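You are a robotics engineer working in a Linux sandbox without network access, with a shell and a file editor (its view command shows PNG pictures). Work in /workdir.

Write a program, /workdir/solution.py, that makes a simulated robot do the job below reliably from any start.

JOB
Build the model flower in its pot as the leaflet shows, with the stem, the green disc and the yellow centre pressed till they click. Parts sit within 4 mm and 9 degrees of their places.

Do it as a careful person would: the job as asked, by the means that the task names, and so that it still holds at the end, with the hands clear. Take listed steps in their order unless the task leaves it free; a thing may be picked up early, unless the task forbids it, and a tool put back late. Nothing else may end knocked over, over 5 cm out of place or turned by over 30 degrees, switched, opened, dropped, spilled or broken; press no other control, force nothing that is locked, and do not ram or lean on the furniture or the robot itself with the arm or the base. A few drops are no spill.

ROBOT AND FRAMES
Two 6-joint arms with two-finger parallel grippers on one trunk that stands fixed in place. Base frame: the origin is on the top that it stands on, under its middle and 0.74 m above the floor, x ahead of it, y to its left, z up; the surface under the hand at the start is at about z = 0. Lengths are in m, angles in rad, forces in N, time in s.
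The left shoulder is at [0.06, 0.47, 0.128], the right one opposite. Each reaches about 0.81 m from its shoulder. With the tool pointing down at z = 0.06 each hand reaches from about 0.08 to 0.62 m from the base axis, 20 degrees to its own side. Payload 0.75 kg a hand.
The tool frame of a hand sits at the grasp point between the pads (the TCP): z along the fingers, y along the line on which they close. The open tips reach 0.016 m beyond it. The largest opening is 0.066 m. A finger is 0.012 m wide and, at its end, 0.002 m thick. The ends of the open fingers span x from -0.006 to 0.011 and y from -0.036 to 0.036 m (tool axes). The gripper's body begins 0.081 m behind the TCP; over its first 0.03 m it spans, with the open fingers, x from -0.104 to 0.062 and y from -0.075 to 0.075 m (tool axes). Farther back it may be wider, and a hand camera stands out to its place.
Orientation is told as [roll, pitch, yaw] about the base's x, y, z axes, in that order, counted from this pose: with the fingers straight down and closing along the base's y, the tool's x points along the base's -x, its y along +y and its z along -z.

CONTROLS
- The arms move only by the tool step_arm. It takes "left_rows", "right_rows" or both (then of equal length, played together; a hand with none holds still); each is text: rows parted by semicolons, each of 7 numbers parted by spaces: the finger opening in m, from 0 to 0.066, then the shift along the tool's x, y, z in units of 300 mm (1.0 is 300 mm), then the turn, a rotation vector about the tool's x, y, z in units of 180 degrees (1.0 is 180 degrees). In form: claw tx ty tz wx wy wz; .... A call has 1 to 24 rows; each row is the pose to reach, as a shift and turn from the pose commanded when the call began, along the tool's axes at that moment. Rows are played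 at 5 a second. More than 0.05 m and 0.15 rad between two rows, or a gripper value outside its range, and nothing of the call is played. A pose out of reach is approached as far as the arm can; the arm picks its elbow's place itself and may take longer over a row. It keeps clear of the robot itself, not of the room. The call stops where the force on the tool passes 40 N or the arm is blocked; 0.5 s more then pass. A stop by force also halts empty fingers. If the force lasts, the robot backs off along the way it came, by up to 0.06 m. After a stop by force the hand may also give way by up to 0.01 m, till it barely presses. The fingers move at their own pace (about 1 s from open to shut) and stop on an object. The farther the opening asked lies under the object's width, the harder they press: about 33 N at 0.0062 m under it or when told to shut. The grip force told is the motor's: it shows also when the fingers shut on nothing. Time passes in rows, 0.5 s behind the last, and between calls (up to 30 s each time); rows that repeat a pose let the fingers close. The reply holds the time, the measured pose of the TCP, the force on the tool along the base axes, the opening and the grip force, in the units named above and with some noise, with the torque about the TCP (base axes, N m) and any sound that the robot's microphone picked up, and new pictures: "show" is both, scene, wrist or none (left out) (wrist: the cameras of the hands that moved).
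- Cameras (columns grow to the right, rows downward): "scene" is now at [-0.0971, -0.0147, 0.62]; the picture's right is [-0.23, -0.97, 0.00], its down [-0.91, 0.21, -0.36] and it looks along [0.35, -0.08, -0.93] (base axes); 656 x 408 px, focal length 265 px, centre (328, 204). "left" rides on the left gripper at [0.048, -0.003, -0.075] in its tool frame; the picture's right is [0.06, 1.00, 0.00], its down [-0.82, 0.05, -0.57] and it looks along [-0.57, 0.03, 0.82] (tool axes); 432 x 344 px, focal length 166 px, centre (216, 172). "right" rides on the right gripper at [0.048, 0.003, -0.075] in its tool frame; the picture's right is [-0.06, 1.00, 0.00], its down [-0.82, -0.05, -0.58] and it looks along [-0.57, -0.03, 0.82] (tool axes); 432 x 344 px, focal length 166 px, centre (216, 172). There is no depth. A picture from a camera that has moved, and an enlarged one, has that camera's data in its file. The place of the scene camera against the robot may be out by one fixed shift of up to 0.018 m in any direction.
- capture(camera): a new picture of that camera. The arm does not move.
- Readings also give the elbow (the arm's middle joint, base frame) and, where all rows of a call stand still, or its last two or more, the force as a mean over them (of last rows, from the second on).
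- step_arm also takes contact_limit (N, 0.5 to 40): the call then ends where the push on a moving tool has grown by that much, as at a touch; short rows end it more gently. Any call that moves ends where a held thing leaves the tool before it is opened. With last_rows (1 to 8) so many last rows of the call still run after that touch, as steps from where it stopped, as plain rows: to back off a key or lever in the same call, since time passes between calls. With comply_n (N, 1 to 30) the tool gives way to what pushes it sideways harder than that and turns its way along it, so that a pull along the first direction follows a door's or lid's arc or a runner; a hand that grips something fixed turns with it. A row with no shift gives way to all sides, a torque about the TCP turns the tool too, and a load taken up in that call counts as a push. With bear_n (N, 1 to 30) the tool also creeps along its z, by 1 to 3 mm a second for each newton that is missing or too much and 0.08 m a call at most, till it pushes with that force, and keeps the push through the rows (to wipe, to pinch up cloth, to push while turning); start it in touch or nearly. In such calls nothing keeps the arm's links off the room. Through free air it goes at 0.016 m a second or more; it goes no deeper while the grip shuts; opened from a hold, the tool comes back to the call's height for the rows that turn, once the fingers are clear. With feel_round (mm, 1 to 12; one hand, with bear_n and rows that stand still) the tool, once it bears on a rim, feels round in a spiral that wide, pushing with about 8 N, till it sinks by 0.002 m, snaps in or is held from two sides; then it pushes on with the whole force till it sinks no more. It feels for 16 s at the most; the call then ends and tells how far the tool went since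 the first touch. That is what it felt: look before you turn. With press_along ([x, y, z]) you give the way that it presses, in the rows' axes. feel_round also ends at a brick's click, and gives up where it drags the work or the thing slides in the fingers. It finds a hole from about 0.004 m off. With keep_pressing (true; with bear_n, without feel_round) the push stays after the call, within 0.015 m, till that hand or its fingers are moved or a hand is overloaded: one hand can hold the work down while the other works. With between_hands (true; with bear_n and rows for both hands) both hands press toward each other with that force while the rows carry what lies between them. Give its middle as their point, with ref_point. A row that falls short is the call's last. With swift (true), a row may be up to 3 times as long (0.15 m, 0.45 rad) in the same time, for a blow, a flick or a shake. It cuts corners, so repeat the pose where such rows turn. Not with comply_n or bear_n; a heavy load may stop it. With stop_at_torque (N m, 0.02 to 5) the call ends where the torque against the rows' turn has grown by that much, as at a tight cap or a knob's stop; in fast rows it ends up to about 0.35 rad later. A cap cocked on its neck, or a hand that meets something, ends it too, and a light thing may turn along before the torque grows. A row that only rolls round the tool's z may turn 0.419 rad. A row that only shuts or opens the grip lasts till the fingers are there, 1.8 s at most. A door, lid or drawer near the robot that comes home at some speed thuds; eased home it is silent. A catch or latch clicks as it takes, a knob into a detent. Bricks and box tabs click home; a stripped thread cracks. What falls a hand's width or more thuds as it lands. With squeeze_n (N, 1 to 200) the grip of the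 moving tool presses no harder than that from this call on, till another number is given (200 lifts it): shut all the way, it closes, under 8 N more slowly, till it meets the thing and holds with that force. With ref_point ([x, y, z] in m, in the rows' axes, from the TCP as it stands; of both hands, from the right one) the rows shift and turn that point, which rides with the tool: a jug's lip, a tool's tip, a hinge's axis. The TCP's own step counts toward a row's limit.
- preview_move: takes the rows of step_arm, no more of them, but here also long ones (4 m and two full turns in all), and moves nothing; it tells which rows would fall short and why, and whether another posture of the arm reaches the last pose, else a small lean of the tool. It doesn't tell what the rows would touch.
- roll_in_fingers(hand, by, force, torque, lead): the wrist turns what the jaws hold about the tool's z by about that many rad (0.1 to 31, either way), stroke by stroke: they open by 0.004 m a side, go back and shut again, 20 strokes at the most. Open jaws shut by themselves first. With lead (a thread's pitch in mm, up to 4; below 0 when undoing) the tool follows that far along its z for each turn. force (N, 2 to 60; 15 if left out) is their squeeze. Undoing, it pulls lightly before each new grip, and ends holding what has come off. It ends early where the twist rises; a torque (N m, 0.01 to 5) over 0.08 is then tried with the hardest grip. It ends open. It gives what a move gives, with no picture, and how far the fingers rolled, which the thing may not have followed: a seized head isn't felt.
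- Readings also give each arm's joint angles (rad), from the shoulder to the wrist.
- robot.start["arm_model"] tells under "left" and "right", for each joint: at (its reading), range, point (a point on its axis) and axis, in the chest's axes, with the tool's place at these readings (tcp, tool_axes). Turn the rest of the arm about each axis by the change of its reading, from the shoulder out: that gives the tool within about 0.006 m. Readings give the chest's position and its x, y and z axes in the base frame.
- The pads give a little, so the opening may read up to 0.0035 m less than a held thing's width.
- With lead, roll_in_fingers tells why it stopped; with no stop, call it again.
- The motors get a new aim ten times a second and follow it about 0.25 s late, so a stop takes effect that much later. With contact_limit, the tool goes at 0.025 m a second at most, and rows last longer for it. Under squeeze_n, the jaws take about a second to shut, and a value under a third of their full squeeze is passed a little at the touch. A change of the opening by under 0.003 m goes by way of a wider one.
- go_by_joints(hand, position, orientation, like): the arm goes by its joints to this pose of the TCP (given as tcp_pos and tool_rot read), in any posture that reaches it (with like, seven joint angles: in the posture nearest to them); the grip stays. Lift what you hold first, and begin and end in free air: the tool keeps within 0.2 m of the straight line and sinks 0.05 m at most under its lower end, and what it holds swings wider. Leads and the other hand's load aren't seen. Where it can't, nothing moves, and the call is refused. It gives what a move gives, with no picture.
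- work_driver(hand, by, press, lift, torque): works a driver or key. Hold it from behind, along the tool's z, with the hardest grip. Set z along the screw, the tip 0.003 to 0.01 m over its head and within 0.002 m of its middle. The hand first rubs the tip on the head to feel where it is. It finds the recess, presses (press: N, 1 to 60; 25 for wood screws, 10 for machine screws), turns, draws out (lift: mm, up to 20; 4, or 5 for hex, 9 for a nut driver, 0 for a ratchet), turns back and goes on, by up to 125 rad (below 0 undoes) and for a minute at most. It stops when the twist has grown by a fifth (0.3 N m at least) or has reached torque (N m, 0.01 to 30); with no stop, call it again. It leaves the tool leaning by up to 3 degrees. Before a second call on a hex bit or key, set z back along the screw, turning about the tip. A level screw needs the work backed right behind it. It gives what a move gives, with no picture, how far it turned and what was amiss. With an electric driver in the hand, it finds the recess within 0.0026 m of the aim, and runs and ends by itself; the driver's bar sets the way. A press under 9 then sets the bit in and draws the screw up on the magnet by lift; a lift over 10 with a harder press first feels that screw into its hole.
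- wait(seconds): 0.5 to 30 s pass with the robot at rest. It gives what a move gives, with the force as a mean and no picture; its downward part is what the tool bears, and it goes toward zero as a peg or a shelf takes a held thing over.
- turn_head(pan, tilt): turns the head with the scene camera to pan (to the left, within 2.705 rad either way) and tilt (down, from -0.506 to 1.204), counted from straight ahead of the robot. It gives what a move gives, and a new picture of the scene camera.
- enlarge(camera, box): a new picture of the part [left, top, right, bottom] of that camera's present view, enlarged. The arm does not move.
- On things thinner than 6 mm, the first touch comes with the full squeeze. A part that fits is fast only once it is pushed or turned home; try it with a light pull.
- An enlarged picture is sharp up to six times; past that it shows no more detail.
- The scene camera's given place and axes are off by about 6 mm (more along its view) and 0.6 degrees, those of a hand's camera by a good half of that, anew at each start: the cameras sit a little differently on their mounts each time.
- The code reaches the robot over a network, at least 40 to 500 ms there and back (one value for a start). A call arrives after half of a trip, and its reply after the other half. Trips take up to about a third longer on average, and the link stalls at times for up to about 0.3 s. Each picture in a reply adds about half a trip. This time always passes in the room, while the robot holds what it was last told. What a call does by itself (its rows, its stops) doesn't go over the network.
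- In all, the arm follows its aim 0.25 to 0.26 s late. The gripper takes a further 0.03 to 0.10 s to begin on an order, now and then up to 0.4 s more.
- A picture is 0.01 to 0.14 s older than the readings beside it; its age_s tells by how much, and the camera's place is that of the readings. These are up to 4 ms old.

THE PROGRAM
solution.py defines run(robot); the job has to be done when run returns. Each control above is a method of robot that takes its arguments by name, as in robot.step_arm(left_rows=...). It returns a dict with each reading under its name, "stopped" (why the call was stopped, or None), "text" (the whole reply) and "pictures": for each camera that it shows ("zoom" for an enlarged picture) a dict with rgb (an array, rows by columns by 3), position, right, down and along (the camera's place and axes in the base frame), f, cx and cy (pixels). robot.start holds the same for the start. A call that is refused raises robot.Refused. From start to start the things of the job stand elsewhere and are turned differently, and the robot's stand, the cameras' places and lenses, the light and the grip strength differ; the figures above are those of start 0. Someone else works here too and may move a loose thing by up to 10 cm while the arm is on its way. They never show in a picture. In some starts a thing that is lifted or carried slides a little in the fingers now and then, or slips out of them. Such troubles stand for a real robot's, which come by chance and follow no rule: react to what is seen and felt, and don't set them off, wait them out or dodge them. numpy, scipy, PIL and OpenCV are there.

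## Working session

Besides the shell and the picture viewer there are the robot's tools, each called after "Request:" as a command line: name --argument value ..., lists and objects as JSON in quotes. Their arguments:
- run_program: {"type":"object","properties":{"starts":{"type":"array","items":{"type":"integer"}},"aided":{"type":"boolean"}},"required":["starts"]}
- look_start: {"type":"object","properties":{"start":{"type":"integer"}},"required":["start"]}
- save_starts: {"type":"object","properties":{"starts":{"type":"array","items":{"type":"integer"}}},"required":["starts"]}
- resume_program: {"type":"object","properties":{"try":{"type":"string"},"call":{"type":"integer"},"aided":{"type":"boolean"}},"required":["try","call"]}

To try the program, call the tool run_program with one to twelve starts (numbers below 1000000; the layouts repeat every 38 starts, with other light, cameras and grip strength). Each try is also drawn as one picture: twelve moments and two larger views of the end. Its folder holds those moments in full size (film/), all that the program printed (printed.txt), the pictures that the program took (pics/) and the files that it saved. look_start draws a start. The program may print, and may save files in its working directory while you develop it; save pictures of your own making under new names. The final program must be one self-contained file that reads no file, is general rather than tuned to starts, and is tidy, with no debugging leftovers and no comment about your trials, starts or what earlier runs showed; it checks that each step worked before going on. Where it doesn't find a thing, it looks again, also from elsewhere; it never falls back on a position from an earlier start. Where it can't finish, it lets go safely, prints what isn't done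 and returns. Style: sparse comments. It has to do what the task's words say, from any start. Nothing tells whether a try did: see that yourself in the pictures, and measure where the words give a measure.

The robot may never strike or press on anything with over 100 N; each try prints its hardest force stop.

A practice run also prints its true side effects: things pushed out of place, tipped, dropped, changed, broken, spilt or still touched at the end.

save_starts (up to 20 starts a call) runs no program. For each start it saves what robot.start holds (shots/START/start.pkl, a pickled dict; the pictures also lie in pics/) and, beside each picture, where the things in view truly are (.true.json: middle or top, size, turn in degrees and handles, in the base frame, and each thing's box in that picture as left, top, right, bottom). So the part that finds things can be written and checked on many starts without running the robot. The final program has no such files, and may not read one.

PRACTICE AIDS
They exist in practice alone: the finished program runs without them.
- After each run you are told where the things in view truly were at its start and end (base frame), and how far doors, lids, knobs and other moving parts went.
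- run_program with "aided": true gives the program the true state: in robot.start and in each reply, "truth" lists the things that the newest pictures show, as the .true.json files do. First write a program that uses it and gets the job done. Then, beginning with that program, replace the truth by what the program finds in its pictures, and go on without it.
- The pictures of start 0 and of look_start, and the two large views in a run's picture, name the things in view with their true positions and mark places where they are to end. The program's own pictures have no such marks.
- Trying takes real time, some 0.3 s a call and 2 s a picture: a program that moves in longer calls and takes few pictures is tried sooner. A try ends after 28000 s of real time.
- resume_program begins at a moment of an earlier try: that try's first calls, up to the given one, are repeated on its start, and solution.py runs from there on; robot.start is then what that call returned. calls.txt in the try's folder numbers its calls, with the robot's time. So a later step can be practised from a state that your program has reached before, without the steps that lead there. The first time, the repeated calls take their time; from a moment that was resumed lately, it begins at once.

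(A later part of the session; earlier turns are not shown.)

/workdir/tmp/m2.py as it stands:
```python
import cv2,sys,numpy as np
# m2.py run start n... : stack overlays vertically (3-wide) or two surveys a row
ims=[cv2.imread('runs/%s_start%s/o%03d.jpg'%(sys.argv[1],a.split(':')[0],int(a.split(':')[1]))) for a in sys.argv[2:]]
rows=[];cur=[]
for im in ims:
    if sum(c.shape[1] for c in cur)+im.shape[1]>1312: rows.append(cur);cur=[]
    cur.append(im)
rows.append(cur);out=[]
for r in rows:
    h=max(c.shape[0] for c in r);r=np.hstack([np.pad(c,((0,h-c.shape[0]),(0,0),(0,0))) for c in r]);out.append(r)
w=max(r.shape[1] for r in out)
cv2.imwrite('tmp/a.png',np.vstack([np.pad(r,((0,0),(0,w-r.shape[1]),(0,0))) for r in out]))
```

```bash
cd /workdir && python3 tools/lg.py 026 3 150 720 | cut -c1-210 | head -120; cat exp/trace.py
```

```text
pe5(1.2,0.4,8.7) w#21(0.1,-0.2,9.3) pe2(-0.4,-0.3,2.7) w#22(-0.7,-0.8,2.9) sits#23(-0.2,-0.8,1.2;-1,4,-1)T 
174 #24 b2 l11 pot(312,-21;7) pin#25 leaf(285,351,14;-3,46,-109).88 <pick l:b34:-23- ins l:b34:-23-> aim#28(0.1,-0.2,-1.0).89 g32.6 <ins l:b34:-23-> w#30(-2.5,-0.1,43.2)? w#31(-0.8,-0.3,17.5)? pe5(0.6,0.8,13.6)
323 #41 b2 l10 pot(311,-22;6) load#42(-2,-0,-1;0,12,0).94 <ins l:b34:-35-> w#43(-1.3,0.3,32.2)? w#44(-0.3,-0.8,19.3)? pe5(-0.7,0.3,15.8) pe5(1.7,-1.0,15.8) pe5(0.6,0.1,15.6) w#45(-0.5,0.2,17.7)? pe5(-0.8,-0.5,1
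435 #49 b2 l11 pot(311,-22;6) pin#50 leaf(50,214,14;-2,50,24).83 <pick l:b34:-23+ ins l:b34:-23+> aim#55(-0.3,0.4,0).87 g32.6 <ins l:b34:-24+> w#57(-6.3,-3.9,40.0) w#58(-0.1,0.2,21.8)? pe5(-1.0,0.6,13.1) pe5(-0
581 #68 b2 l10 pot(311,-22;6) load#69(3,0,0;1,-13,0).91 <rest r:b34:-23- ins r:b34:-23-> load#70(3,0,-1;1,-12,0).87 
602 #71 b2 l11 pot(311,-22;6) pin#72 leaf(122,120,14;-1,50,-96).90 <pick r:b34:-23- ins r:b34:-23-> aim#75(-0.8,0.5,0).93 g32.6 <ins r:b34:-23-> w#77(1.2,-1.7,41.2)? w#78(-0.6,0.3,17.1)? pe5(0.1,-0.4,9.1) w#79(
688 #82 b2 l11 pot(312,-22;6) pin#83 leaf(508,-20,35;-38,59,148).36 !! the leaf is not where it was. 
704 #84 b2 l11 pot(312,-22;6) pin#85 leaf(515,-21,20;-29,50,153).35 !! the leaf is not where it was. 
719 #86 b2 l11 pot(312,-22;6)

import pickle, time, re, traceback
np.set_printoptions(precision=3,suppress=True,linewidth=170)
LOG=[];KEEP=[];_n=[0];NOW=[0];LAST=[[]];TR=[None]
def log(*a): LOG.append('%5.0f '%NOW[0]+' '.join(map(str,a)))
def ps(T): return '%s %s'%((T[:3,3]*1e3).round(1),Rotation.from_matrix(T[:3,:3]).as_euler('xyz',degrees=True).round(1))
def draw(view,sights,text=''):
    im=np.clip(view.rgb,0,255).astype('u1')
    for si in sights:
        if si.view is not view: continue
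        for (P,n,e,c),m in zip(si.sets,si.matches()):
            uv=view.pixels(apply(view.seen(si.node),P))
            for a,b in zip(np.clip(uv,-9,3000),m):
                cv2.circle(im,tuple(np.round(a*16).astype(int).tolist()),9,(0,60,255) if b>0.5 else (255,0,0),-1,cv2.LINE_AA,4)
    cv2.putText(im,text,(3,14),0,0.45,(0,0,0),3);cv2.putText(im,text,(3,14),0,0.45,(255,255,0),1)
    return im
def dump(text,S=None):
    S=S or LAST[0];_n[0]+=1;A=[];sc=[]
    for s in S: s.measure(3)
    for v in {id(s.view):s.view for s in S}.values():
        own=[s for s in S if s.view is v];t='%.2f'%own[0].score()+('/%.2f'%tally(own[1:]) if own[1:] else '');sc.append(t)
        im=draw(v,S,'%d %s %s'%(_n[0],text,t));im=im[max(im.shape[0]-344,0)//2:,max(im.shape[1]-432,0)//2:][:344,:432];A.append(np.pad(im,((0,344-im.shape[0]),(0,432-im.shape[1]),(0,0))))
    if A: cv2.imwrite('o%03d.jpg'%_n[0],np.hstack(A)[...,::-1],[1,85])
    return '#%d %s %s'%(_n[0],text,' '.join(sc))
_fit=fit
def fit(sights,*a,**k): LAST[0]=sights;return _fit(sights,*a,**k)
def after(cls,name,f,pre=None):
    g=getattr(cls,name)
    def w(*a,**k):
        r=None
        if pre: log(pre(*a))
        try: r=g(*a,**k);return r
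        finally:
            if f:
                try: log(f(r,*a))
                except Exception: log(traceback.format_exc()[-300:])
    setattr(cls,name,w)
def er(a): return 'e%s%s'%((a.offset*1e3).round().astype(int),(rotvec(a.twist)/DEG).round().astype(int))
def hs(h): return '%s:%s/%.0f:%.0f%s'%(h.hand[0],h.zone,h.width*1e3,np.arctan2(-h.T[0,2],-h.T[2,2])/DEG if h.zone in('root','blade') else np.arccos(-h.T[2,2])/DEG,'+' if h.T[1,1]>0 else '-')
_heard=Job.heard
def heard(s,r):
    NOW[0]=r['t'];_heard(s,r)
    ex=[l for l in r['text'].split('\n') if not re.match(r'(t:|stops so far|left_|right_|chest|head |truth|left joints|right joints)',l)]
    if ex: log('   >>',' | '.join(ex)[:200])
Job.heard=heard
HOLD=[None]
def _pt(j,a,p,h,o): HOLD[0]=h;return 'take %s %s open %.0f'%(NAMES[p.shape],hs(h),o*1e3)
after(Job,'take',lambda r,j,a,*_:'  gripped %.1f'%(a.opening*1e3),_pt)
after(Job,'aim',lambda r,j,a,p,*_:'  %s %s %s'%(dump('aim'),ps(inv(p.world@HOLD[0].T)@a.tool.T),er(a)))
after(Job,'find_load',lambda r,j,a,*_:'  %s %s op %.1f'%(dump('load'),ps(inv(a.hold.T)@inv(a.held.T)),a.opening*1e3))
after(Job,'watch',lambda r,j,a,s,*_:'  %s %s tip%s %s %s'%(dump('watch'),ps(inv(s.world)@a.held.world),(apply(inv(s.world)@a.held.world,EZ*a.held.shape.low[2])[:2]*1e3).round(1),er(a),er(j.other(a))))
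after(Job,'sits',lambda r,j,a,p,s:'  %s %s %s'%(dump('sits'),ps(inv(s.world)@p.world),r))
after(Job,'find_socket',lambda r,j,a:dump('socket'))
J=[None];SEAT=[None]
def _pe(j,a,s): J[0]=j;SEAT[0]=s;return 'enter'
after(Job,'enter',None,_pe)
def _pk(r,a,T,f):
    if not a.held: return 'push %s %s'%(f,((a.tool.T-T)[:3,3]*1e3).round(1))
    return 'peck %s %s'%(f,(np.r_[foot_of(a.held,SEAT[0]),(inv(SEAT[0].world)@a.held.world)[2,3]]*1e3).round(1))
after(Arm,'push',_pk)
after(Arm,'learn',lambda r,a:'learn %s %s %s bias %s'%(a.hand[0],(a.zero/DEG).round(1),er(a),(a.bias*1e3).round().astype(int).ravel()))
after(Job,'press',None,lambda j,p,a:'PRESS '+NAMES[p.shape])
after(Job,'search',None,lambda j,s:'SEARCH '+NAMES[s])
after(Job,'lay_aside',None,lambda j,a:'ASIDE')
after(Bench,'pin_down',lambda r,b,p,s:'%s %s %s %.2f'%(dump('pin'),NAMES[p.shape],ps(p.world),r))
after(Planner,'plan',lambda r,p,*_:'plan '+(' '.join(s.kind+' '+hs(s.hold) for s in r) if r else 'NONE'))
_ov=Bench.overview
def overview(b): b.last=_ov(b);return b.last
Bench.overview=overview
def _sv(r,b):
    S=[Sight(b.last,n,b.blockers+b.limbs) for n in b.things if n.shape.tint];_n[0]+=1
    for s in S: s.measure(3)
    cv2.imwrite('o%03d.jpg'%_n[0],draw(b.last,S)[...,::-1],[1,88])
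    KEEP.append((_n[0],[(k,ALLS.index(n.shape),n.world) for k,L in (('f',[b.pot,b.leaflet]+b.boards),('b',b.built),('l',b.loose)) for n in L]))
    return '#%d survey built %d loose %d missing %s pot %s'%(_n[0],len(b.built),len(b.loose),[b.missing(s) for s in COUNTS],ps(b.pot.T))
ALLS=[POT,LEAFLET,*BOARDS,*COUNTS]
after(Bench,'survey',_sv)
import io
SNAP=[];PIC=[0];ROBOT=[None]
SHAPES=ALLS+[PALM,UPPER_LINK,FORE_LINK,PLATE,TURRET,MAST,FINGERS[1],FINGERS[-1]]
_vi=View.__init__
def vinit(s,p,e): _vi(s,p,e);s.index=p.get('index')
View.__init__=vinit
View.__getstate__=lambda s:{**s.__dict__,'rgb':None,'maps':{}}
class PK(pickle.Pickler):
    def persistent_id(s,o):
        if o is ROBOT[0]: return 'robot'
        if isinstance(o,Shape): return SHAPES.index(o)
        if isinstance(o,type) and o.__name__ in ('Job','Arm','Bench','Node','View','Hold','Step'): return o.__name__
def snap(cls,name):
    g=getattr(cls,name)
    def w(*a,**k):
        try: b=io.BytesIO();PK(b).dump(a);SNAP.append((name,_n[0]+1,PIC[0],b.getvalue()))
        except Exception: log(traceback.format_exc()[-300:])
        return g(*a,**k)
    setattr(cls,name,w)
for _c,_m in ((Job,'aim'),(Job,'find_load'),(Job,'watch'),(Job,'sits'),(Bench,'pin_down'),(Bench,'survey')): snap(_c,_m)
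class Counted:
    def __init__(s,r): s.r=r;s.start=r.start;s.Refused=r.Refused
    def __getattr__(s,n):
        def f(**k):
            r=getattr(s.r,n)(**k)
            for p in (r.get('pictures') or {}).values(): p['index']=PIC[0];PIC[0]+=1
            return r
        return f
_print=print
def print(*a): log('!!',*a)
_run=run
def run(robot):
    t=time.time()
    ROBOT[0]=Counted(robot)
    try: _run(ROBOT[0])
    except Exception: log('CRASH',traceback.format_exc()[-900:])
    log('real %.0f cpu %.0f'%(time.time()-t,time.process_time()))
    r=robot.capture(camera='scene')
    if 'truth' in r: log('truth',[(o['name'][6:10],o['centre'],o['yaw'],o['tilt']) for o in r['truth'] if 'yaw' in o and o['centre'][2]>.03])
    open('log.txt','w').write('\n'.join(LOG)+'\n');pickle.dump(KEEP,open('keep.pkl','wb'));pickle.dump(SNAP,open('snap.pkl','wb'))
    _print([l for l in LOG if '!!' in l or 'CRASH' in l][-1][:300])
```

```bash
cd /workdir && python3 tools/lg.py 026 3 170 690 | cut -c1-900; rm -f tmp/a.png; python3 tmp/m2.py 026 3:30 3:31 3:78 3:81
```

```text
174 #24 b2 l11 pot(312,-21;7) pin#25 leaf(285,351,14;-3,46,-109).88 <pick l:b34:-23- ins l:b34:-23-> aim#28(0.1,-0.2,-1.0).89 g32.6 <ins l:b34:-23-> w#30(-2.5,-0.1,43.2)? w#31(-0.8,-0.3,17.5)? pe5(0.6,0.8,13.6) pe5(1.3,-0.1,12.0) w#32(-2.2,-0.1,15.0)? pe5(2.6,1.4,11.0) w#33(-3.6,1.6,15.0)? w#34(5.2,1.7,18.4)? w#35(6.2,1.4,19.1)? w#36(5.1,1.0,19.0)? pe5(9.5,0.2,19.8) pe5(9.5,-0.3,19.7) pe5(7.8,-0.5,20.1) w#37(5.3,1.6,18.9)? w#38(5.6,1.0,19.1)? w#39(-7.5,1.0,25.2)? pe5(-4.5,-1.5,15.5) pe5(-2.0,0.3,17.9) pe5(-1.1,-1.0,18.4) w#40(-0.4,-1.1,19.4)? pe5(0,-1.6,19.1) pe5(0.1,1.5,18.8) pe5(2.2,0.9,20.1) !! the leaf would not go in. 
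323 #41 b2 l10 pot(311,-22;6) load#42(-2,-0,-1;0,12,0).94 <ins l:b34:-35-> w#43(-1.3,0.3,32.2)? w#44(-0.3,-0.8,19.3)? pe5(-0.7,0.3,15.8) pe5(1.7,-1.0,15.8) pe5(0.6,0.1,15.6) w#45(-0.5,0.2,17.7)? pe5(-0.8,-0.5,16.4) pe5(-0.1,0.3,15.9) pe5(0.2,-0.2,16.1) w#46(0.5,0.2,17.3)? pe5(0,-0.4,15.4) pe5(1.9,0.3,15.7) pe5(-0.1,1.4,15.5) w#47(-0.5,-0.1,17.8)? pe5(1.0,-0.3,15.5) pe5(1.2,-1.2,15.5) pe5(2.4,-0.6,15.4) !! the leaf would not go in. ASIDE load#48(0,0,-2;1,9,0).94 
435 #49 b2 l11 pot(311,-22;6) pin#50 leaf(50,214,14;-2,50,24).83 <pick l:b34:-23+ ins l:b34:-23+> aim#55(-0.3,0.4,0).87 g32.6 <ins l:b34:-24+> w#57(-6.3,-3.9,40.0) w#58(-0.1,0.2,21.8)? pe5(-1.0,0.6,13.1) pe5(-0.8,1.1,12.0) w#59(-5.6,0.6,14.9)? pe5(2.3,0.4,12.1) w#60(-2.1,-0.6,14.8)? w#61(-0.8,2.6,16.3)? w#62(-0.6,1.0,21.7)? pe5(3.9,-0.1,12.5) w#63(1.8,0,14.0)? pe5(0.9,-1.2,17.2) pe5(0.8,-0.8,17.1) w#64(-1.2,-2.9,18.8)? w#65(0.2,2.4,17.5)? w#66(0.6,0.3,18.0)? pe5(0.7,-0.3,17.2) pe5(0.8,0,17.0) pe5(1.5,-0.1,17.2) w#67(0.2,1.0,18.4)? pe5(0.3,-0.1,17.2) pe5(-2.5,1.2,17.2) pe5(-2.7,1.1,17.1) !! the leaf would not go in. 
581 #68 b2 l10 pot(311,-22;6) load#69(3,0,0;1,-13,0).91 <rest r:b34:-23- ins r:b34:-23-> load#70(3,0,-1;1,-12,0).87 
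602 #71 b2 l11 pot(311,-22;6) pin#72 leaf(122,120,14;-1,50,-96).90 <pick r:b34:-23- ins r:b34:-23-> aim#75(-0.8,0.5,0).93 g32.6 <ins r:b34:-23-> w#77(1.2,-1.7,41.2)? w#78(-0.6,0.3,17.1)? pe5(0.1,-0.4,9.1) w#79(0.3,-0.2,9.6)? pe2(0.5,0.2,4.1) w#80(0.4,0.4,4.3)? sits#81(0.4,-0.4,0.1;-0,4,-1)N !! the leaf did not stay in. 
688 #82 b2 l11 pot(312,-22;6)
```

View /workdir/tmp/a.png

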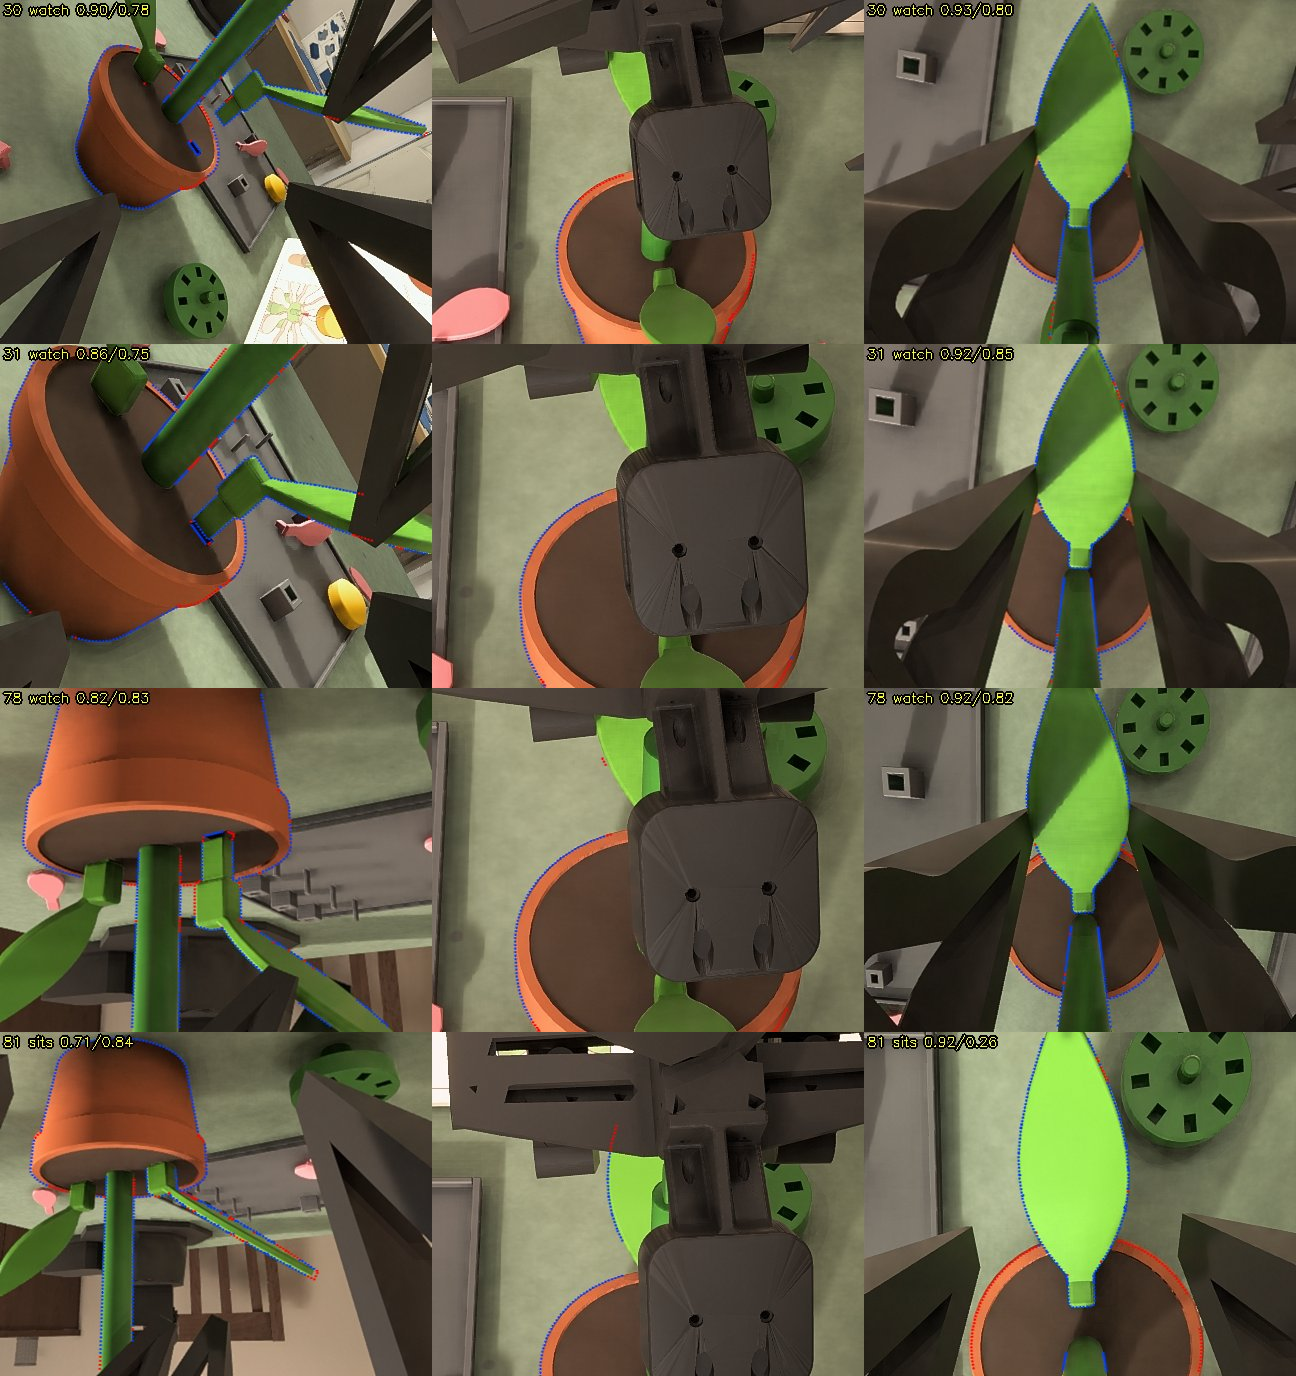

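```bash
cd /workdir && cat tools/offline.py | head -60; cat tmp/t4.py | head -30; cat tmp/m2.py; ls runs/026_start3/pics | head -12; ls runs/026_start3/pics | wc -l; cat src/c_parts.py
```

```text
exec(open('/workdir/tools/lib.py').read())
ALLS=[POT,LEAFLET,*BOARDS,*COUNTS]
class FR:
    Refused=KeyError
    def __init__(s,st=0): s.start=pickle.load(open('/workdir/shots/%d/start.pkl'%(st%38),'rb'))
    def turn_head(s,**k): return s.start
def setq(a,q):
    a.q=q;a.read=fk(a.hand,q);a.tool.T=a.read.copy()
    for l,T in zip(a.links,a.link_poses(q)): l.T=T
    for f,s in zip(a.fingers,(1,-1)): f.T=shift(y=s*a.opening/2)
def job_at(run,st,n,wall=.724):
    j=Job(FR(st));b=j.bench;b.wall=wall
    L=dict(pickle.load(open('/workdir/runs/%s_start%d/keep.pkl'%(run,st),'rb')))[n]
    for k,i,T in L:
        if k=='f': ([b.pot,b.leaflet]+b.boards)[i].T=T
        else:
            p=Node(T,shape=ALLS[i])
            if k=='b': p.attach(next(x for x in [b.pot]+b.built if x.shape is BASES[p.shape]))
            (b.built if k=='b' else b.loose).append(p)
    for a in j.arms.values(): setq(a,ik(a.hand,pose(DOWN,(0.28,0.52*SIDE[a.hand],0.28))))
    return j
def hs(h): return '%s:%s/%.0f:%.0f%s'%(h.hand[0],h.zone,h.width*1e3,np.arctan2(-h.T[0,2],-h.T[2,2])/DEG if h.zone in('root','blade') else np.arccos(-h.T[2,2])/DEG,'+' if h.T[1,1]>0 else '-')
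def grab(j,shape,name):
    h=next(h for h in HOLDS[shape] if hs(h)==name);a=j.arms[h.hand];a.held=Node(inv(h.T),a.tool,shape);a.hold=h;a.opening=h.width;a.claw=0;return a,h
exec(open('tools/offline.py').read())
class PR(FR):
    def __init__(s,run,st):
        FR.__init__(s,st);s.F=sorted(glob.glob('runs/%s_start%d/pics/*.png'%(run,st)),key=lambda f:int(os.path.basename(f).split('_')[0]))[3:];s.i=0
    def nxt(s,k): s.i+=1;return {'pictures':{k:loadpic(s.F[s.i-1])}}
    def turn_head(s,**k): return s.nxt('scene')
    def capture(s,camera): return s.nxt(camera)
    def enlarge(s,camera,box): return s.nxt('zoom')
for st in map(int,sys.argv[1:]):
    r=PR('025',st);j=Job(r);b=j.bench
    for a in j.arms.values(): setq(a,ik(a.hand,pose(DOWN,(0.28,0.52*SIDE[a.hand],0.28))))
    r.i=5;b.calibrate()
    K=pickle.load(open('runs/025_start%d/keep.pkl'%st,'rb'));S=[i for i,f in enumerate(r.F) if f.endswith('scene.png')][2:]
    out=[]
    for (n,L),i in list(zip(K,S))[:17]:
        if not r.F[i+3].endswith('zoom.png'): continue
        jj=job_at('025',st,n).bench;b.built=jj.built;b.pot=jj.pot;b.loose=jj.loose
        v=View(loadpic(r.F[i+3]),b.scene.eye);T=b.pot.T;m=b.match_pot(v)[0]
        b.pot.T=T@turn(EZ,.4);m2=b.match_pot(v)[0]
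        b.pot.T=upright((.1,.3,0),0);b.look=lambda *a:v
        try: b.find_pot(View(loadpic(r.F[i]),b.scene.eye));d=gap(T,b.pot.T)
        except Trouble: d=(1,1)
        out.append('%d:%.0f/%.0f%s'%(len(b.built),m*100,m2*100,'' if d[0]<.004 and d[1]<.1 else '(%.0f,%.0f)'%(d[0]*1e3,d[1]/DEG)))
    print(st,'wall %.3f leaflet %s'%(b.wall,b.leaflet.T[:2,3]),' '.join(out),flush=True)
import cv2,sys,numpy as np
# m2.py run start n... : stack overlays vertically (3-wide) or two surveys a row
ims=[cv2.imread('runs/%s_start%s/o%03d.jpg'%(sys.argv[1],a.split(':')[0],int(a.split(':')[1]))) for a in sys.argv[2:]]
rows=[];cur=[]
for im in ims:
    if sum(c.shape[1] for c in cur)+im.shape[1]>1312: rows.append(cur);cur=[]
    cur.append(im)
rows.append(cur);out=[]
for r in rows:
    h=max(c.shape[0] for c in r);r=np.hstack([np.pad(c,((0,h-c.shape[0]),(0,0),(0,0))) for c in r]);out.append(r)
w=max(r.shape[1] for r in out)
cv2.imwrite('tmp/a.png',np.vstack([np.pad(r,((0,0),(0,w-r.shape[1]),(0,0))) for r in out]))
000_left.json
000_left.png
000_right.json
000_right.png
000_scene.json
000_scene.png
001_scene.json
001_scene.png
006_left.json
006_left.png
008_left.json
008_left.png
656


SOIL, STEM_LENGTH, DISC_RISE = 65.3, 106.6, 28.7
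LEAF_PLACE, PETAL_PLACE = 27.5, 21.05

POT = Shape([lathe((48.3, 66), (49, 65.3), (49, 50.5)), lathe((46.4, 50.5), (39.9, 0))], 'clay',
            [slot(0, 10.5, 10.5, SOIL)] + [slot(LEAF_PLACE, 10.5, 6.55, SOIL, a) for a in (0, np.pi)],
            step=5, bare=[ring(45, SOIL)])
STEM = Shape([lathe((7.2, 0), (7.8, 0.8), (7.9, STEM_LENGTH - 0.7), (7.3, STEM_LENGTH), n=32),
              box(-5, 5, -5, 5, -14.8, 1, 0.6), box(-4, 4, -4, 4, STEM_LENGTH - 1, 119.2, 0.6)], 'green')
LEAF = Shape([box(-4.9, 4.9, -3, 3, -15.3, 0.5, 0.6), box(-6.75, 6.75, -5, 5, 0, 15.3, 1)]
             + blade((70.1, 67.7), 38, 3.5, zip((86, 81.7, 76.5, 70.5, 63.6, 56.8, 50, 43, 36, 28.4, 19, 9.5, 0), (
                 4.9, 5.3, 8.2, 11.45, 14.2, 16.05, 16.9, 16.8, 16, 14.1, 10.7, 6.1, 0.3))), 'green')
DISC = Shape([lathe((28.3, 0), (29, -0.7), (29, -11.2), (28.3, -11.9)), lathe((4.5, 0), (4.5, 8.7), (3.7, 9.5), n=20),
              lathe((11.5, -11.8), (8.85, -DISC_RISE), n=24)], 'green',
             [slot(PETAL_PLACE, 7.9, 5.5, 0, k * np.pi / 4) for k in range(8)] + [slot(0, 8.8, 8.8, -DISC_RISE)[::-1]])
PETAL = Shape([box(-3.5, 3.5, -2.3, 2.3, -10, 0.5, 0.3), box(-4, 8.7, -4.72, 4.72, 0, 3.8, 0.4)]
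              + blade((63.5, 14.5), 11.1, 3.07, zip([57.5] + list(np.linspace(54.4, 0, 13)[1:]), (
                  4.45, 4.69, 6.82, 8.76, 10.43, 11.82, 12.75, 13.23, 13.2, 12.26, 10.54, 7.4, 0.31))), 'pink')
CENTRE = Shape([lathe((10.95, 0), (10.95, 6.5), n=24),
                lathe((23, 6), (23, 15.6), (21.5, 16.9), (16, 20), (9, 21.3), (1, 22), n=36)],
               'yellow', [ring(5, 0, 16)[::-1]])
NAMES = {STEM: 'stem', LEAF: 'leaf', DISC: 'disc', PETAL: 'petal', CENTRE: 'centre'}
COUNTS = {STEM: 1, LEAF: 2, DISC: 1, PETAL: 8, CENTRE: 1}
# What each part goes into, and its places there.
BASES = {STEM: POT, LEAF: POT, DISC: STEM, PETAL: DISC, CENTRE: DISC}
SEATS = {shape: [turn(EZ, 2 * np.pi * k / ways) @ shift(out * MM, 0, up * MM) for k in range(ways)]
         for shape, ways, out, up in ((STEM, 4, 0, SOIL - 0.7), (LEAF, 2, LEAF_PLACE, SOIL - 0.7),
                                      (DISC, 4, 0, STEM_LENGTH + DISC_RISE), (PETAL, 8, PETAL_PLACE, 0),
                                      (CENTRE, 12, 0, 0))}
# How far above its place a part begins to enter.
ENTRY = {STEM: 14.8 * MM, LEAF: 15.3 * MM, DISC: 12.6 * MM, PETAL: 10 * MM, CENTRE: 9.5 * MM}
CLICKING = (STEM, DISC, CENTRE)
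# The ways a part can lie, as (roll, pitch); the usual one comes first.
RESTS = {shape: [turn(EX, roll * DEG) @ turn(EY, pitch * DEG) for roll, pitch in ways] for shape, ways in {
    STEM: ((0, 90), (0, 0)),
    LEAF: ((0, 50), (180, 34), (75, 42), (-75, 42)),
    DISC: ((0, 0), (0, 42), (0, 90), (0, 160)),
    PETAL: ((0, 18), (180, 8), (85, 12), (-85, 12), (45, 16), (-45, 16)),
    CENTRE: ((0, 0), (0, 26), (0, 90), (0, 180))}.items()}


def board(*stands):
    """A parts board with its rim, petal stands and other stands (x, y, length, width, height)."""
    stands += tuple(s for x in (-79.5, -26.5, 26.5, 79.5) for s in ((x, -101, 15, 17, 18), (x, -59, 5, 2, 22)))
    stands += tuple(s for k in (-1, 1) for s in ((113 * k, 0, 4, 260, 9), (0, 128 * k, 230, 4, 9)))
    return Shape([box(x - a / 2, x + a / 2, y - b / 2, y + b / 2, 0, h)
                  for x, y, a, b, h in ((0, 0, 230, 260, 6),) + stands], 'grey', step=4)


BOARDS = (board((-68, 18, 16, 19, 24), (60, 60, 20, 20, 24)), board((71, 18, 16, 19, 24), (-58, 60, 7, 7, 12)))
STEM_STAND = shift(60 * MM, 60 * MM, 23.3 * MM)
LEAFLET = Shape([np.vstack([box(-210, 210, -97, 97, 0, 6), box(-210, 210, 52, 60, 260, 265)])], 'paper', step=18)

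WEDGE = [(x, y, 16) for x in (-2, 8) for y in (0, 1.05)] + [(x, y, -25) for x in (-16.6, 15.6) for y in (4, 21.25)]
KNUCKLE = [box(-22, 21, 4, 26, -42, -24), box(-31, 31, 5, 29, -66, -42), box(-22, 22, 5, 29, -82, -66)]
TIPS, KNUCKLES, FINGERS = ({s: Shape([np.multiply(p, (1, s, 1)) for p in pieces], 'black', step=6) for s in (1, -1)}
                           for pieces in ([WEDGE], [np.vstack(KNUCKLE[:2])], [WEDGE] + KNUCKLE))
PALM = Shape([box(-20, 29, -76, 76, -110, -81), box(29, 66, -11, 11, -102, -80), box(-42, 12, -22, 22, -145, -92),
              box(-122, -42, -25, 25, -150, -100), box(-38, 38, -38, 38, -225, -145)], step=14)
UPPER_LINK = Shape([box(-30, 30, -50, 50, -20, 320), box(0, 85, -50, 50, 265, 330)], step=25)
FORE_LINK = Shape([box(-38, 38, -50, 50, -25, 270)], step=22)
PLATE = Shape([[(x, s * y, z) for x, y in ((98.5, 48.3), (42, 102), (-42, 102), (-89, 55.5))
                for s in (1, -1) for z in (0, 18)]], 'black', step=12)
TURRET = Shape([lathe((80, 18), (80, 80), (62, 150), n=12), box(-190, -60, -64, 64, 0, 75)], step=20)
MAST = Shape([lathe((58, 0), (45, 50), n=12), np.vstack([box(-35, 25, -26, 26, 0, 30), box(-220, -150, -26, 26, 390, 400)])],
             step=20)
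# The arms refuse to come closer to the robot itself than this.
BASE_FENCE = Shape([PLATE.points / MM * (1.06, 1.06, 5), lathe((90, 90), (76, 160), n=12), box(-195, 0, -70, 70, 0, 85)],
                   step=9)
MAST_FENCE = Shape([lathe((70, 0), (58, 60), n=12), box(-250, -20, -70, 70, 540, 700),
                    np.vstack([box(-45, 38, -38, 38, 0, 35), box(-230, -137, -38, 38, 395, 405)])], step=14)
```

```bash
cd /workdir && cat src/d_vision.py
```

```text
# ---------------------------------------------------------------- pictures

def ramp(x, lo, hi):
    return np.clip((x - lo) / (hi - lo), 0, 1)


def camera_pose(picture):
    u, _, vt = np.linalg.svd(np.c_[picture['right'], picture['down'], picture['along']])
    return pose(u @ vt, picture['position'])


class Node:
    """A pose relative to a parent, with a shape if it can be seen."""

    def __init__(self, T=None, parent=None, shape=None):
        self.T = np.eye(4) if T is None else T.copy()
        self.parent, self.shape = parent, shape

    @property
    def world(self):
        return self.T.copy() if self.parent is None else self.parent.world @ self.T

    @property
    def middle(self):
        return apply(self.world, self.shape.middle)

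    def put(self, world):
        self.T = world.copy() if self.parent is None else inv(self.parent.world) @ world

    def attach(self, parent):
        world, self.parent = self.world, parent
        self.put(world)

    def follows(self, node):
        return self is node or (self.parent is not None and self.parent.follows(node))


class View:
    """A picture and the node of the camera that took it."""

    def __init__(self, picture, eye):
        self.eye = eye
        self.rgb = np.asarray(picture['rgb'], np.float32)
        self.h, self.w = self.rgb.shape[:2]
        self.f, self.c = picture['f'], np.array([picture['cx'], picture['cy']]) - 0.5
        self.maps = {}

    def pixels(self, P):
        return self.f * P[..., :2] / np.maximum(P[..., 2:], 1e-3) + self.c

    def project(self, world):
        return self.pixels(apply(inv(self.eye.world), world))

    def seen(self, node):
        return inv(self.eye.world) @ node.world

    def scale(self, node):
        return self.f / max(apply(self.seen(node), node.shape.middle)[2], 0.03)

    def on_plane(self, uv, z):
        C = self.eye.world
        uv = (np.asarray(uv, float) - self.c) / self.f
        ray = np.concatenate([uv, np.ones_like(uv[..., :1])], -1) @ C[:3, :3].T
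        return C[:3, 3] + ray * (z - C[2, 3]) / np.minimum(ray[..., 2:], -1e-3)

    def inside(self, uv, margin=0):
        return np.all((uv >= margin) & (uv <= np.array([self.w, self.h]) - 1 - margin), axis=-1)

    def sample(self, image, uv):
        uv = uv.astype(np.float32)
        return cv2.remap(image, uv[..., 0], uv[..., 1], cv2.INTER_LINEAR, borderMode=cv2.BORDER_REPLICATE)

    def shrunk(self, k):
        rgb = cv2.resize(self.rgb[:self.h // k * k, :self.w // k * k], None, fx=1 / k, fy=1 / k,
                         interpolation=cv2.INTER_AREA)
        cx, cy = (self.c + 0.5) / k
        return View({'rgb': rgb, 'f': self.f / k, 'cx': cx, 'cy': cy}, self.eye)

    def overhead(self):
        """The table as this camera would see it when looking straight down."""
        x, y = GRID
        rgb = self.sample(self.rgb, self.project(np.stack([x, y, 0 * x], -1)))
        p = self.eye.world[:3, 3]
        return View({'rgb': rgb, 'f': p[2] / CELL, 'cx': (WIDE - p[1]) / CELL + 0.5, 'cy': (FAR - p[0]) / CELL + 0.5},
                    Node(pose(-np.c_[EY, EX, EZ], p)))

    def tint(self, name):
        """How much each pixel has the named colour, from 0 to 1."""
        if name not in self.maps:
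            r, g, b = cv2.split(cv2.GaussianBlur(self.rgb, (0, 0), 0.7))
            red, blue = np.log((r + 6) / (g + 6)), np.log((b + 6) / (g + 6))
            self.maps[name] = TINTS[name](red, blue, np.maximum(r, g)).astype(np.float32)
        return self.maps[name]

    def hollows(self, size):
        """How much darker each pixel is than its surroundings, from 0 to 1."""
        size = 4 * int(size / 4) + 5
        if size not in self.maps:
            grey = cv2.GaussianBlur(self.rgb[..., :2].mean(2), (0, 0), 0.7)
            around = cv2.morphologyEx(grey, cv2.MORPH_CLOSE, np.ones((size, size), np.uint8))
            self.maps[size] = ramp((grey + 2) / (around + 2), 0.84, 0.6).astype(np.float32)
        return self.maps[size]

    def hulls(self, node):
        T = self.seen(node)
        for piece in node.shape.pieces:
            P = apply(T, piece)
            if P[:, 2].max() > 0.01:
                uv = np.clip(self.pixels(P), -2e4, 2e4)
                order = cv2.convexHull(uv.astype(np.float32), returnPoints=False)[:, 0]
                yield piece[order], uv[order]

    def facing(self, node, loops):
        T = self.seen(node)
        eye = inv(T)[:3, 3]
        return [(h, np.clip(self.pixels(apply(T, h)), -2e4, 2e4)) for h in loops
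                if unit(np.cross(h[1] - h[0], h[2] - h[1])) @ unit(eye - h[0]) > 0.2]

    def paint(self, loops):
        image = np.zeros((self.h, self.w), np.uint8)
        for _, uv in loops:
            cv2.fillConvexPoly(image, np.round(uv * 16).astype(np.int32), 1, cv2.LINE_8, 4)
        return image

    def mask(self, nodes):
        return self.paint(hull for node in nodes for hull in self.hulls(node))

    def coloured(self, nodes):
        return self.mask(nodes) * (1 - self.paint(b for node in nodes for b in self.facing(node, node.shape.bare)))

    def holes(self, nodes):
        return self.paint(hole for node in nodes for hole in self.facing(node, node.shape.holes))


TINTS = {
    'pink': lambda r, b, v: ramp(r + b, 0.11 - 0.07 * ramp(v, 190, 250), 0.24 - 0.14 * ramp(v, 190, 250))
    * ramp(b + 0.27 * r, -0.11, -0.04) * ramp(v, 25, 45),
    'green': lambda r, b, v: ramp(-r - b, 0.42 - 0.12 * ramp(v, 220, 255), 0.66 - 0.2 * ramp(v, 220, 255))
    * ramp(-r, 0.02, 0.1),
    'yellow': lambda r, b, v: ramp(-b - 1.4 * r, 0.2, 0.42) * ramp(r, -0.08, -0.02) * ramp(-b, 0.33, 0.5),
    'clay': lambda r, b, v: ramp(r - b, 0.6 - 0.33 * ramp(v, 200, 248), 0.8 - 0.4 * ramp(v, 200, 248))
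    * ramp(-b - 0.3 * r, 0, 0.08) * ramp(-b - 1.4 * r, 0.2, 0.05),
    'grey': lambda r, b, v: ramp(np.abs(r + b), 0.16, 0.08) * ramp(np.abs(r - b - 0.12), 0.4, 0.3),
    'paper': lambda r, b, v: ramp(np.abs(r + b), 0.16, 0.08) * ramp(v, 135, 170),
    'black': lambda r, b, v: ramp(v, 120, 80) * ramp(np.abs(r + b), 0.25, 0.15),
}


def hidden(eye, P, blockers, grow=0.0):
    """Which world points cannot be seen from eye."""
    out = np.zeros(len(P), bool)
    length = np.linalg.norm(P - eye, axis=1)
    ray = (P - eye) / length[:, None]
    for node in blockers:
        T = node.world
        to = apply(T, node.shape.middle) - eye
        along = np.clip(ray @ to, 0, length)
        near = ~out & (np.linalg.norm(to - ray * along[:, None], axis=1) < node.shape.radius + grow)
        if near.any():
            out[near] = node.shape.hides(apply(inv(T), eye), apply(inv(T), P[near]), grow)
    return out


# ---------------------------------------------------------------- fitting shapes to pictures

def along_loops(loops, spacing):
    """Evenly spread points on closed outlines, with outward normals in the picture."""
    A = np.vstack([P for P, _ in loops])
    B = np.vstack([np.roll(P, -1, 0) for P, _ in loops])
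    d = np.vstack([(np.roll(uv, -1, 0) - uv) * np.sign(cv2.contourArea(uv.astype(np.float32), True))
                   for _, uv in loops])
    length = np.minimum(np.linalg.norm(d, axis=1), 900)
    ends = np.cumsum(length)
    s = np.arange(spacing / 2, ends[-1], spacing)
    i = np.searchsorted(ends, s)
    return B[i] + (A[i] - B[i]) * ((ends[i] - s) / length[i])[:, None], unit(d[i, ::-1] * [1, -1])


def trace(view, tint, uv, normal, reach):
    """Offset along each normal to where the tint ends, and how clear that edge is."""
    side = 3 if reach < 12 else 5
    steps = np.arange(-reach - side, reach + side) + 0.5
    across = uv[:, None] + normal[:, None] * steps[:, None]
    total = np.cumsum(np.pad(view.sample(tint, across), ((0, 0), (1, 0))), 1)
    within = (total[:, side:-side] - total[:, :-2 * side]) / side
    drop = within - (total[:, 2 * side:] - total[:, side:-side]) / side
    if reach < 7:
        rgb = np.log(view.sample(view.rgb, across) + 20)
        contrast = np.linalg.norm(rgb[:, 1:-4] + rgb[:, 2:-3] - rgb[:, 3:-2] - rgb[:, 4:-1], axis=2)
        drop += (0.15 + 0.3 * within) * contrast / (contrast + 0.25)
    offsets = np.arange(-reach, reach + 1)
    best = np.argmax(drop * (1 - 0.35 * np.abs(offsets) / reach), 1)
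    clear, offset = drop[np.arange(len(uv)), best], offsets[best].astype(float)
    if reach < 12:
        for half in (2.5, 2.0):
            fine = np.linspace(-half, half, 9)
            rgb = view.sample(view.rgb, uv[:, None] + normal[:, None] * (offset[:, None] + fine)[..., None])
            change = rgb[:, -1] - rgb[:, 0]
            slope = np.maximum(np.einsum('nkc,nc->nk', np.diff(rgb, axis=1), change), 0) ** 2 + 1e-6
            offset += slope @ (fine[1:] + fine[:-1]) / 2 / slope.sum(1)
    return offset, ramp(clear, 0.15, 0.5)


class Sight:
    """The edges of one shape in one picture."""

    def __init__(self, view, node, blockers=(), grow=0.6 * MM):
        self.view, self.node, self.grow = view, node, grow
        self.blockers = [b for b in blockers if b is not node and b is not view.eye.parent]
        self.sets = []

    def outlines(self, spacing):
        view, shape, T = self.view, self.node.shape, self.view.seen(self.node)
        hulls = list(view.hulls(self.node))
        if not hulls:
            return
        P, normal = along_loops(hulls, spacing)
        uv = view.pixels(apply(T, P))
        keep = view.inside(uv, 4) & (apply(T, P)[:, 2] > 0.035)
        out = np.round(uv[keep] + 1.8 * normal[keep]).astype(int)
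        keep[keep] = view.mask([self.node])[out[:, 1], out[:, 0]] == 0
        yield P[keep], normal[keep], view.tint(shape.tint)
        holes = view.facing(self.node, shape.holes)
        if holes:
            P, normal = along_loops(holes, spacing * 0.6)
            keep = view.inside(view.pixels(apply(T, P)), 4) & ~shape.hides(inv(T)[:3, 3], P, -0.1 * MM, 1)
            corners = np.vstack([h for h, _ in holes if len(h) == 4] + [np.ones(3)])
            keep &= np.linalg.norm(P[:, None] - corners, axis=2).min(1) > 0.8 * MM
            yield P[keep], normal[keep], view.hollows(15 * MM * view.scale(self.node))

    def measure(self, reach):
        view, self.sets = self.view, []
        for P, normal, tint in self.outlines(3.5 if reach < 8 else 6):
            keep = ~hidden(view.eye.world[:3, 3], apply(self.node.world, P), self.blockers, self.grow)
            if keep.sum() > 2:
                P, normal = P[keep], normal[keep]
                uv = view.pixels(apply(view.seen(self.node), P))
                offset, clear = trace(view, tint, uv, normal, reach)
                self.sets.append((P, normal, uv + normal * offset[:, None], clear))

    def errors(self):
        T = self.view.seen(self.node)
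        return [((self.view.pixels(apply(T, P)) - edge) * normal).sum(1) for P, normal, edge, _ in self.sets]

    def matches(self, tolerance=1.2):
        """For the silhouette and the holes: how well each point lies on an edge."""
        return [(s[3] > 0.3) / (1 + (e / tolerance) ** 4) for s, e in zip(self.sets, self.errors())]

    def score(self, tolerance=1.2):
        found = np.concatenate(self.matches(tolerance) + [np.zeros(3)])
        return float(found.mean())


def step_of(T0, T):
    D = inv(T0) @ T
    return np.r_[D[:3, 3], rotvec(D)]


def slack(mm, deg):
    """A prior's weight matrix from standard deviations along and about the node's own axes."""
    return np.diag(1 / np.r_[np.ones(3) * mm * MM, np.ones(3) * deg * DEG])


def fit(sights, free, reaches=(10, 6, 4, 3), prior=None):
    """Move the free nodes (node: prior weights) until the shapes lie on the edges."""
    nodes = list(free)
    prior = {node: (prior or {}).get(node, node.T).copy() for node in nodes}
    size = 6 * len(nodes)
    for reach in reaches:
        for sight in sights:
            sight.measure(reach)
        for soft in (0.6 * reach, 0.35 * reach, 0.22 * reach):
            H, g = np.zeros((size, size)), np.zeros(size)
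            for k, node in enumerate(nodes):
                part, W = slice(6 * k, 6 * k + 6), free[node].T @ free[node]
                H[part, part] += W
                g[part] += W @ step_of(prior[node], node.T)
            for sight in sights:
                C = sight.view.eye.world
                for (P, normal, _, clear), error in zip(sight.sets, sight.errors()):
                    X = apply(sight.node.world, P)
                    c = apply(inv(C), X)
                    pull = np.c_[normal, -(normal * c[:, :2]).sum(1) / c[:, 2]] * sight.view.f / c[:, 2:]
                    pull = pull @ C[:3, :3].T
                    J = np.zeros((len(P), size))
                    for k, node in enumerate(nodes):
                        sign = sight.node.follows(node) - sight.view.eye.follows(node)
                        if sign:
                            N = node.world
                            J[:, 6 * k:6 * k + 3] = sign * pull @ N[:3, :3]
                            J[:, 6 * k + 3:6 * k + 6] = sign * np.cross(X - N[:3, 3], pull) @ N[:3, :3]
                    w = clear / (1 + (error / soft) ** 2) ** 2 / (0.3 * reach) ** 2
                    # All edges of a set may be off by one common fraction of a pixel.
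                    common, total = w @ J, w.sum() + 1 / 0.3 ** 2
                    H += (J.T * w) @ J - np.outer(common, common) / total
                    g += (J.T * w) @ error - common * (w @ error) / total
            step = -np.linalg.solve(H, g) if size else g
            for node, d in zip(nodes, step.reshape(-1, 6)):
                d = d / max(1, norm(d[3:]) / 0.25)
                node.T = node.T @ pose(rot(d[3:]), d[:3])
    return np.linalg.inv(H)


def best_shifts(view, nodes, blockers, reach, count=2):
    """Sideways shifts in the world, up to reach, that lay the nodes on their colours."""
    k = 2
    scale = view.scale(nodes[0])
    pad = int(min(reach * scale, 200) / k) + 1

    def small(image):
        return cv2.resize(image.astype(np.float32), (view.w // k, view.h // k), interpolation=cv2.INTER_AREA)

    def agreement(image, mask):
        mask = small(mask)
        stamp = mask - 0.8 * cv2.GaussianBlur(mask, (0, 0), 5)
        image = np.pad((small(image) - 0.3) * known, pad)
        return cv2.matchTemplate(image, cv2.GaussianBlur(stamp, (0, 0), 1.5), cv2.TM_CCORR)

    known = 1 - small(view.mask(blockers))
    total = agreement(view.hollows(15 * MM * scale), view.holes(nodes))
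    for tint in {node.shape.tint for node in nodes}:
        total += agreement(view.tint(tint), view.coloured([node for node in nodes if node.shape.tint == tint]))
    v, u = np.mgrid[-pad:pad + 1, -pad:pad + 1]
    total -= (0.15 * np.abs(total).max() + 1e-3) * (u ** 2 + v ** 2) / pad ** 2
    peaks = np.flatnonzero(total == cv2.dilate(total, np.ones((9, 9), np.uint8)))
    return [view.eye.world[:3, :2] @ [u.flat[i], v.flat[i]] * k / scale
            for i in peaks[np.argsort(-total.flat[peaks])[:count]]]


def tally(sights, tolerance=1.2):
    """The share of all the sights' points that lie on an edge."""
    return float(np.concatenate([m for s in sights for m in s.matches(tolerance)] + [np.zeros(8)]).mean())


def edge_count(sights):
    return sum(len(edges[0]) for sight in sights for edges in sight.sets)


def lock_on(targets, mover, blockers, reach, weights):
    """Move what carries the nodes or the camera until each target (view, nodes, what is in front) matches."""
    groups = [[Sight(view, node, blockers) for node in nodes] for view, nodes, _ in targets]
    shifts = [[d if nodes[0].follows(mover) else -d for d in best_shifts(view, nodes, front, reach)]
              for view, nodes, front in targets]
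    sideways = [view.eye.world[:3, :2] @ view.eye.world[:3, :2].T for view, _, _ in targets]
    tries = [np.linalg.solve(sideways[i] + sideways[j] + 0.05 * np.eye(3), shifts[i][0] + shifts[j][0])
             for i, j in itertools.combinations(range(len(targets)), 2)]
    start, best = mover.world, (-1, None)
    for d in tries + [found[0] for found in shifts] + [np.zeros(3)] + [d for found in shifts for d in found[1:]]:
        mover.put(pose(p=d) @ start)
        fit(sum(groups, []), {mover: weights}, (14, 8, 5, 3))
        counts = np.array([1 + edge_count(group) for group in groups])
        match = np.average([tally(group) for group in groups], weights=counts / (counts + 40))
        best = max(best, (match - 0.05 * (gap(start, mover.world)[0] / reach) ** 2, mover.world), key=lambda b: b[0])
        if best[0] > 0.72:
            break
    mover.put(best[1])
    return best[0]
```

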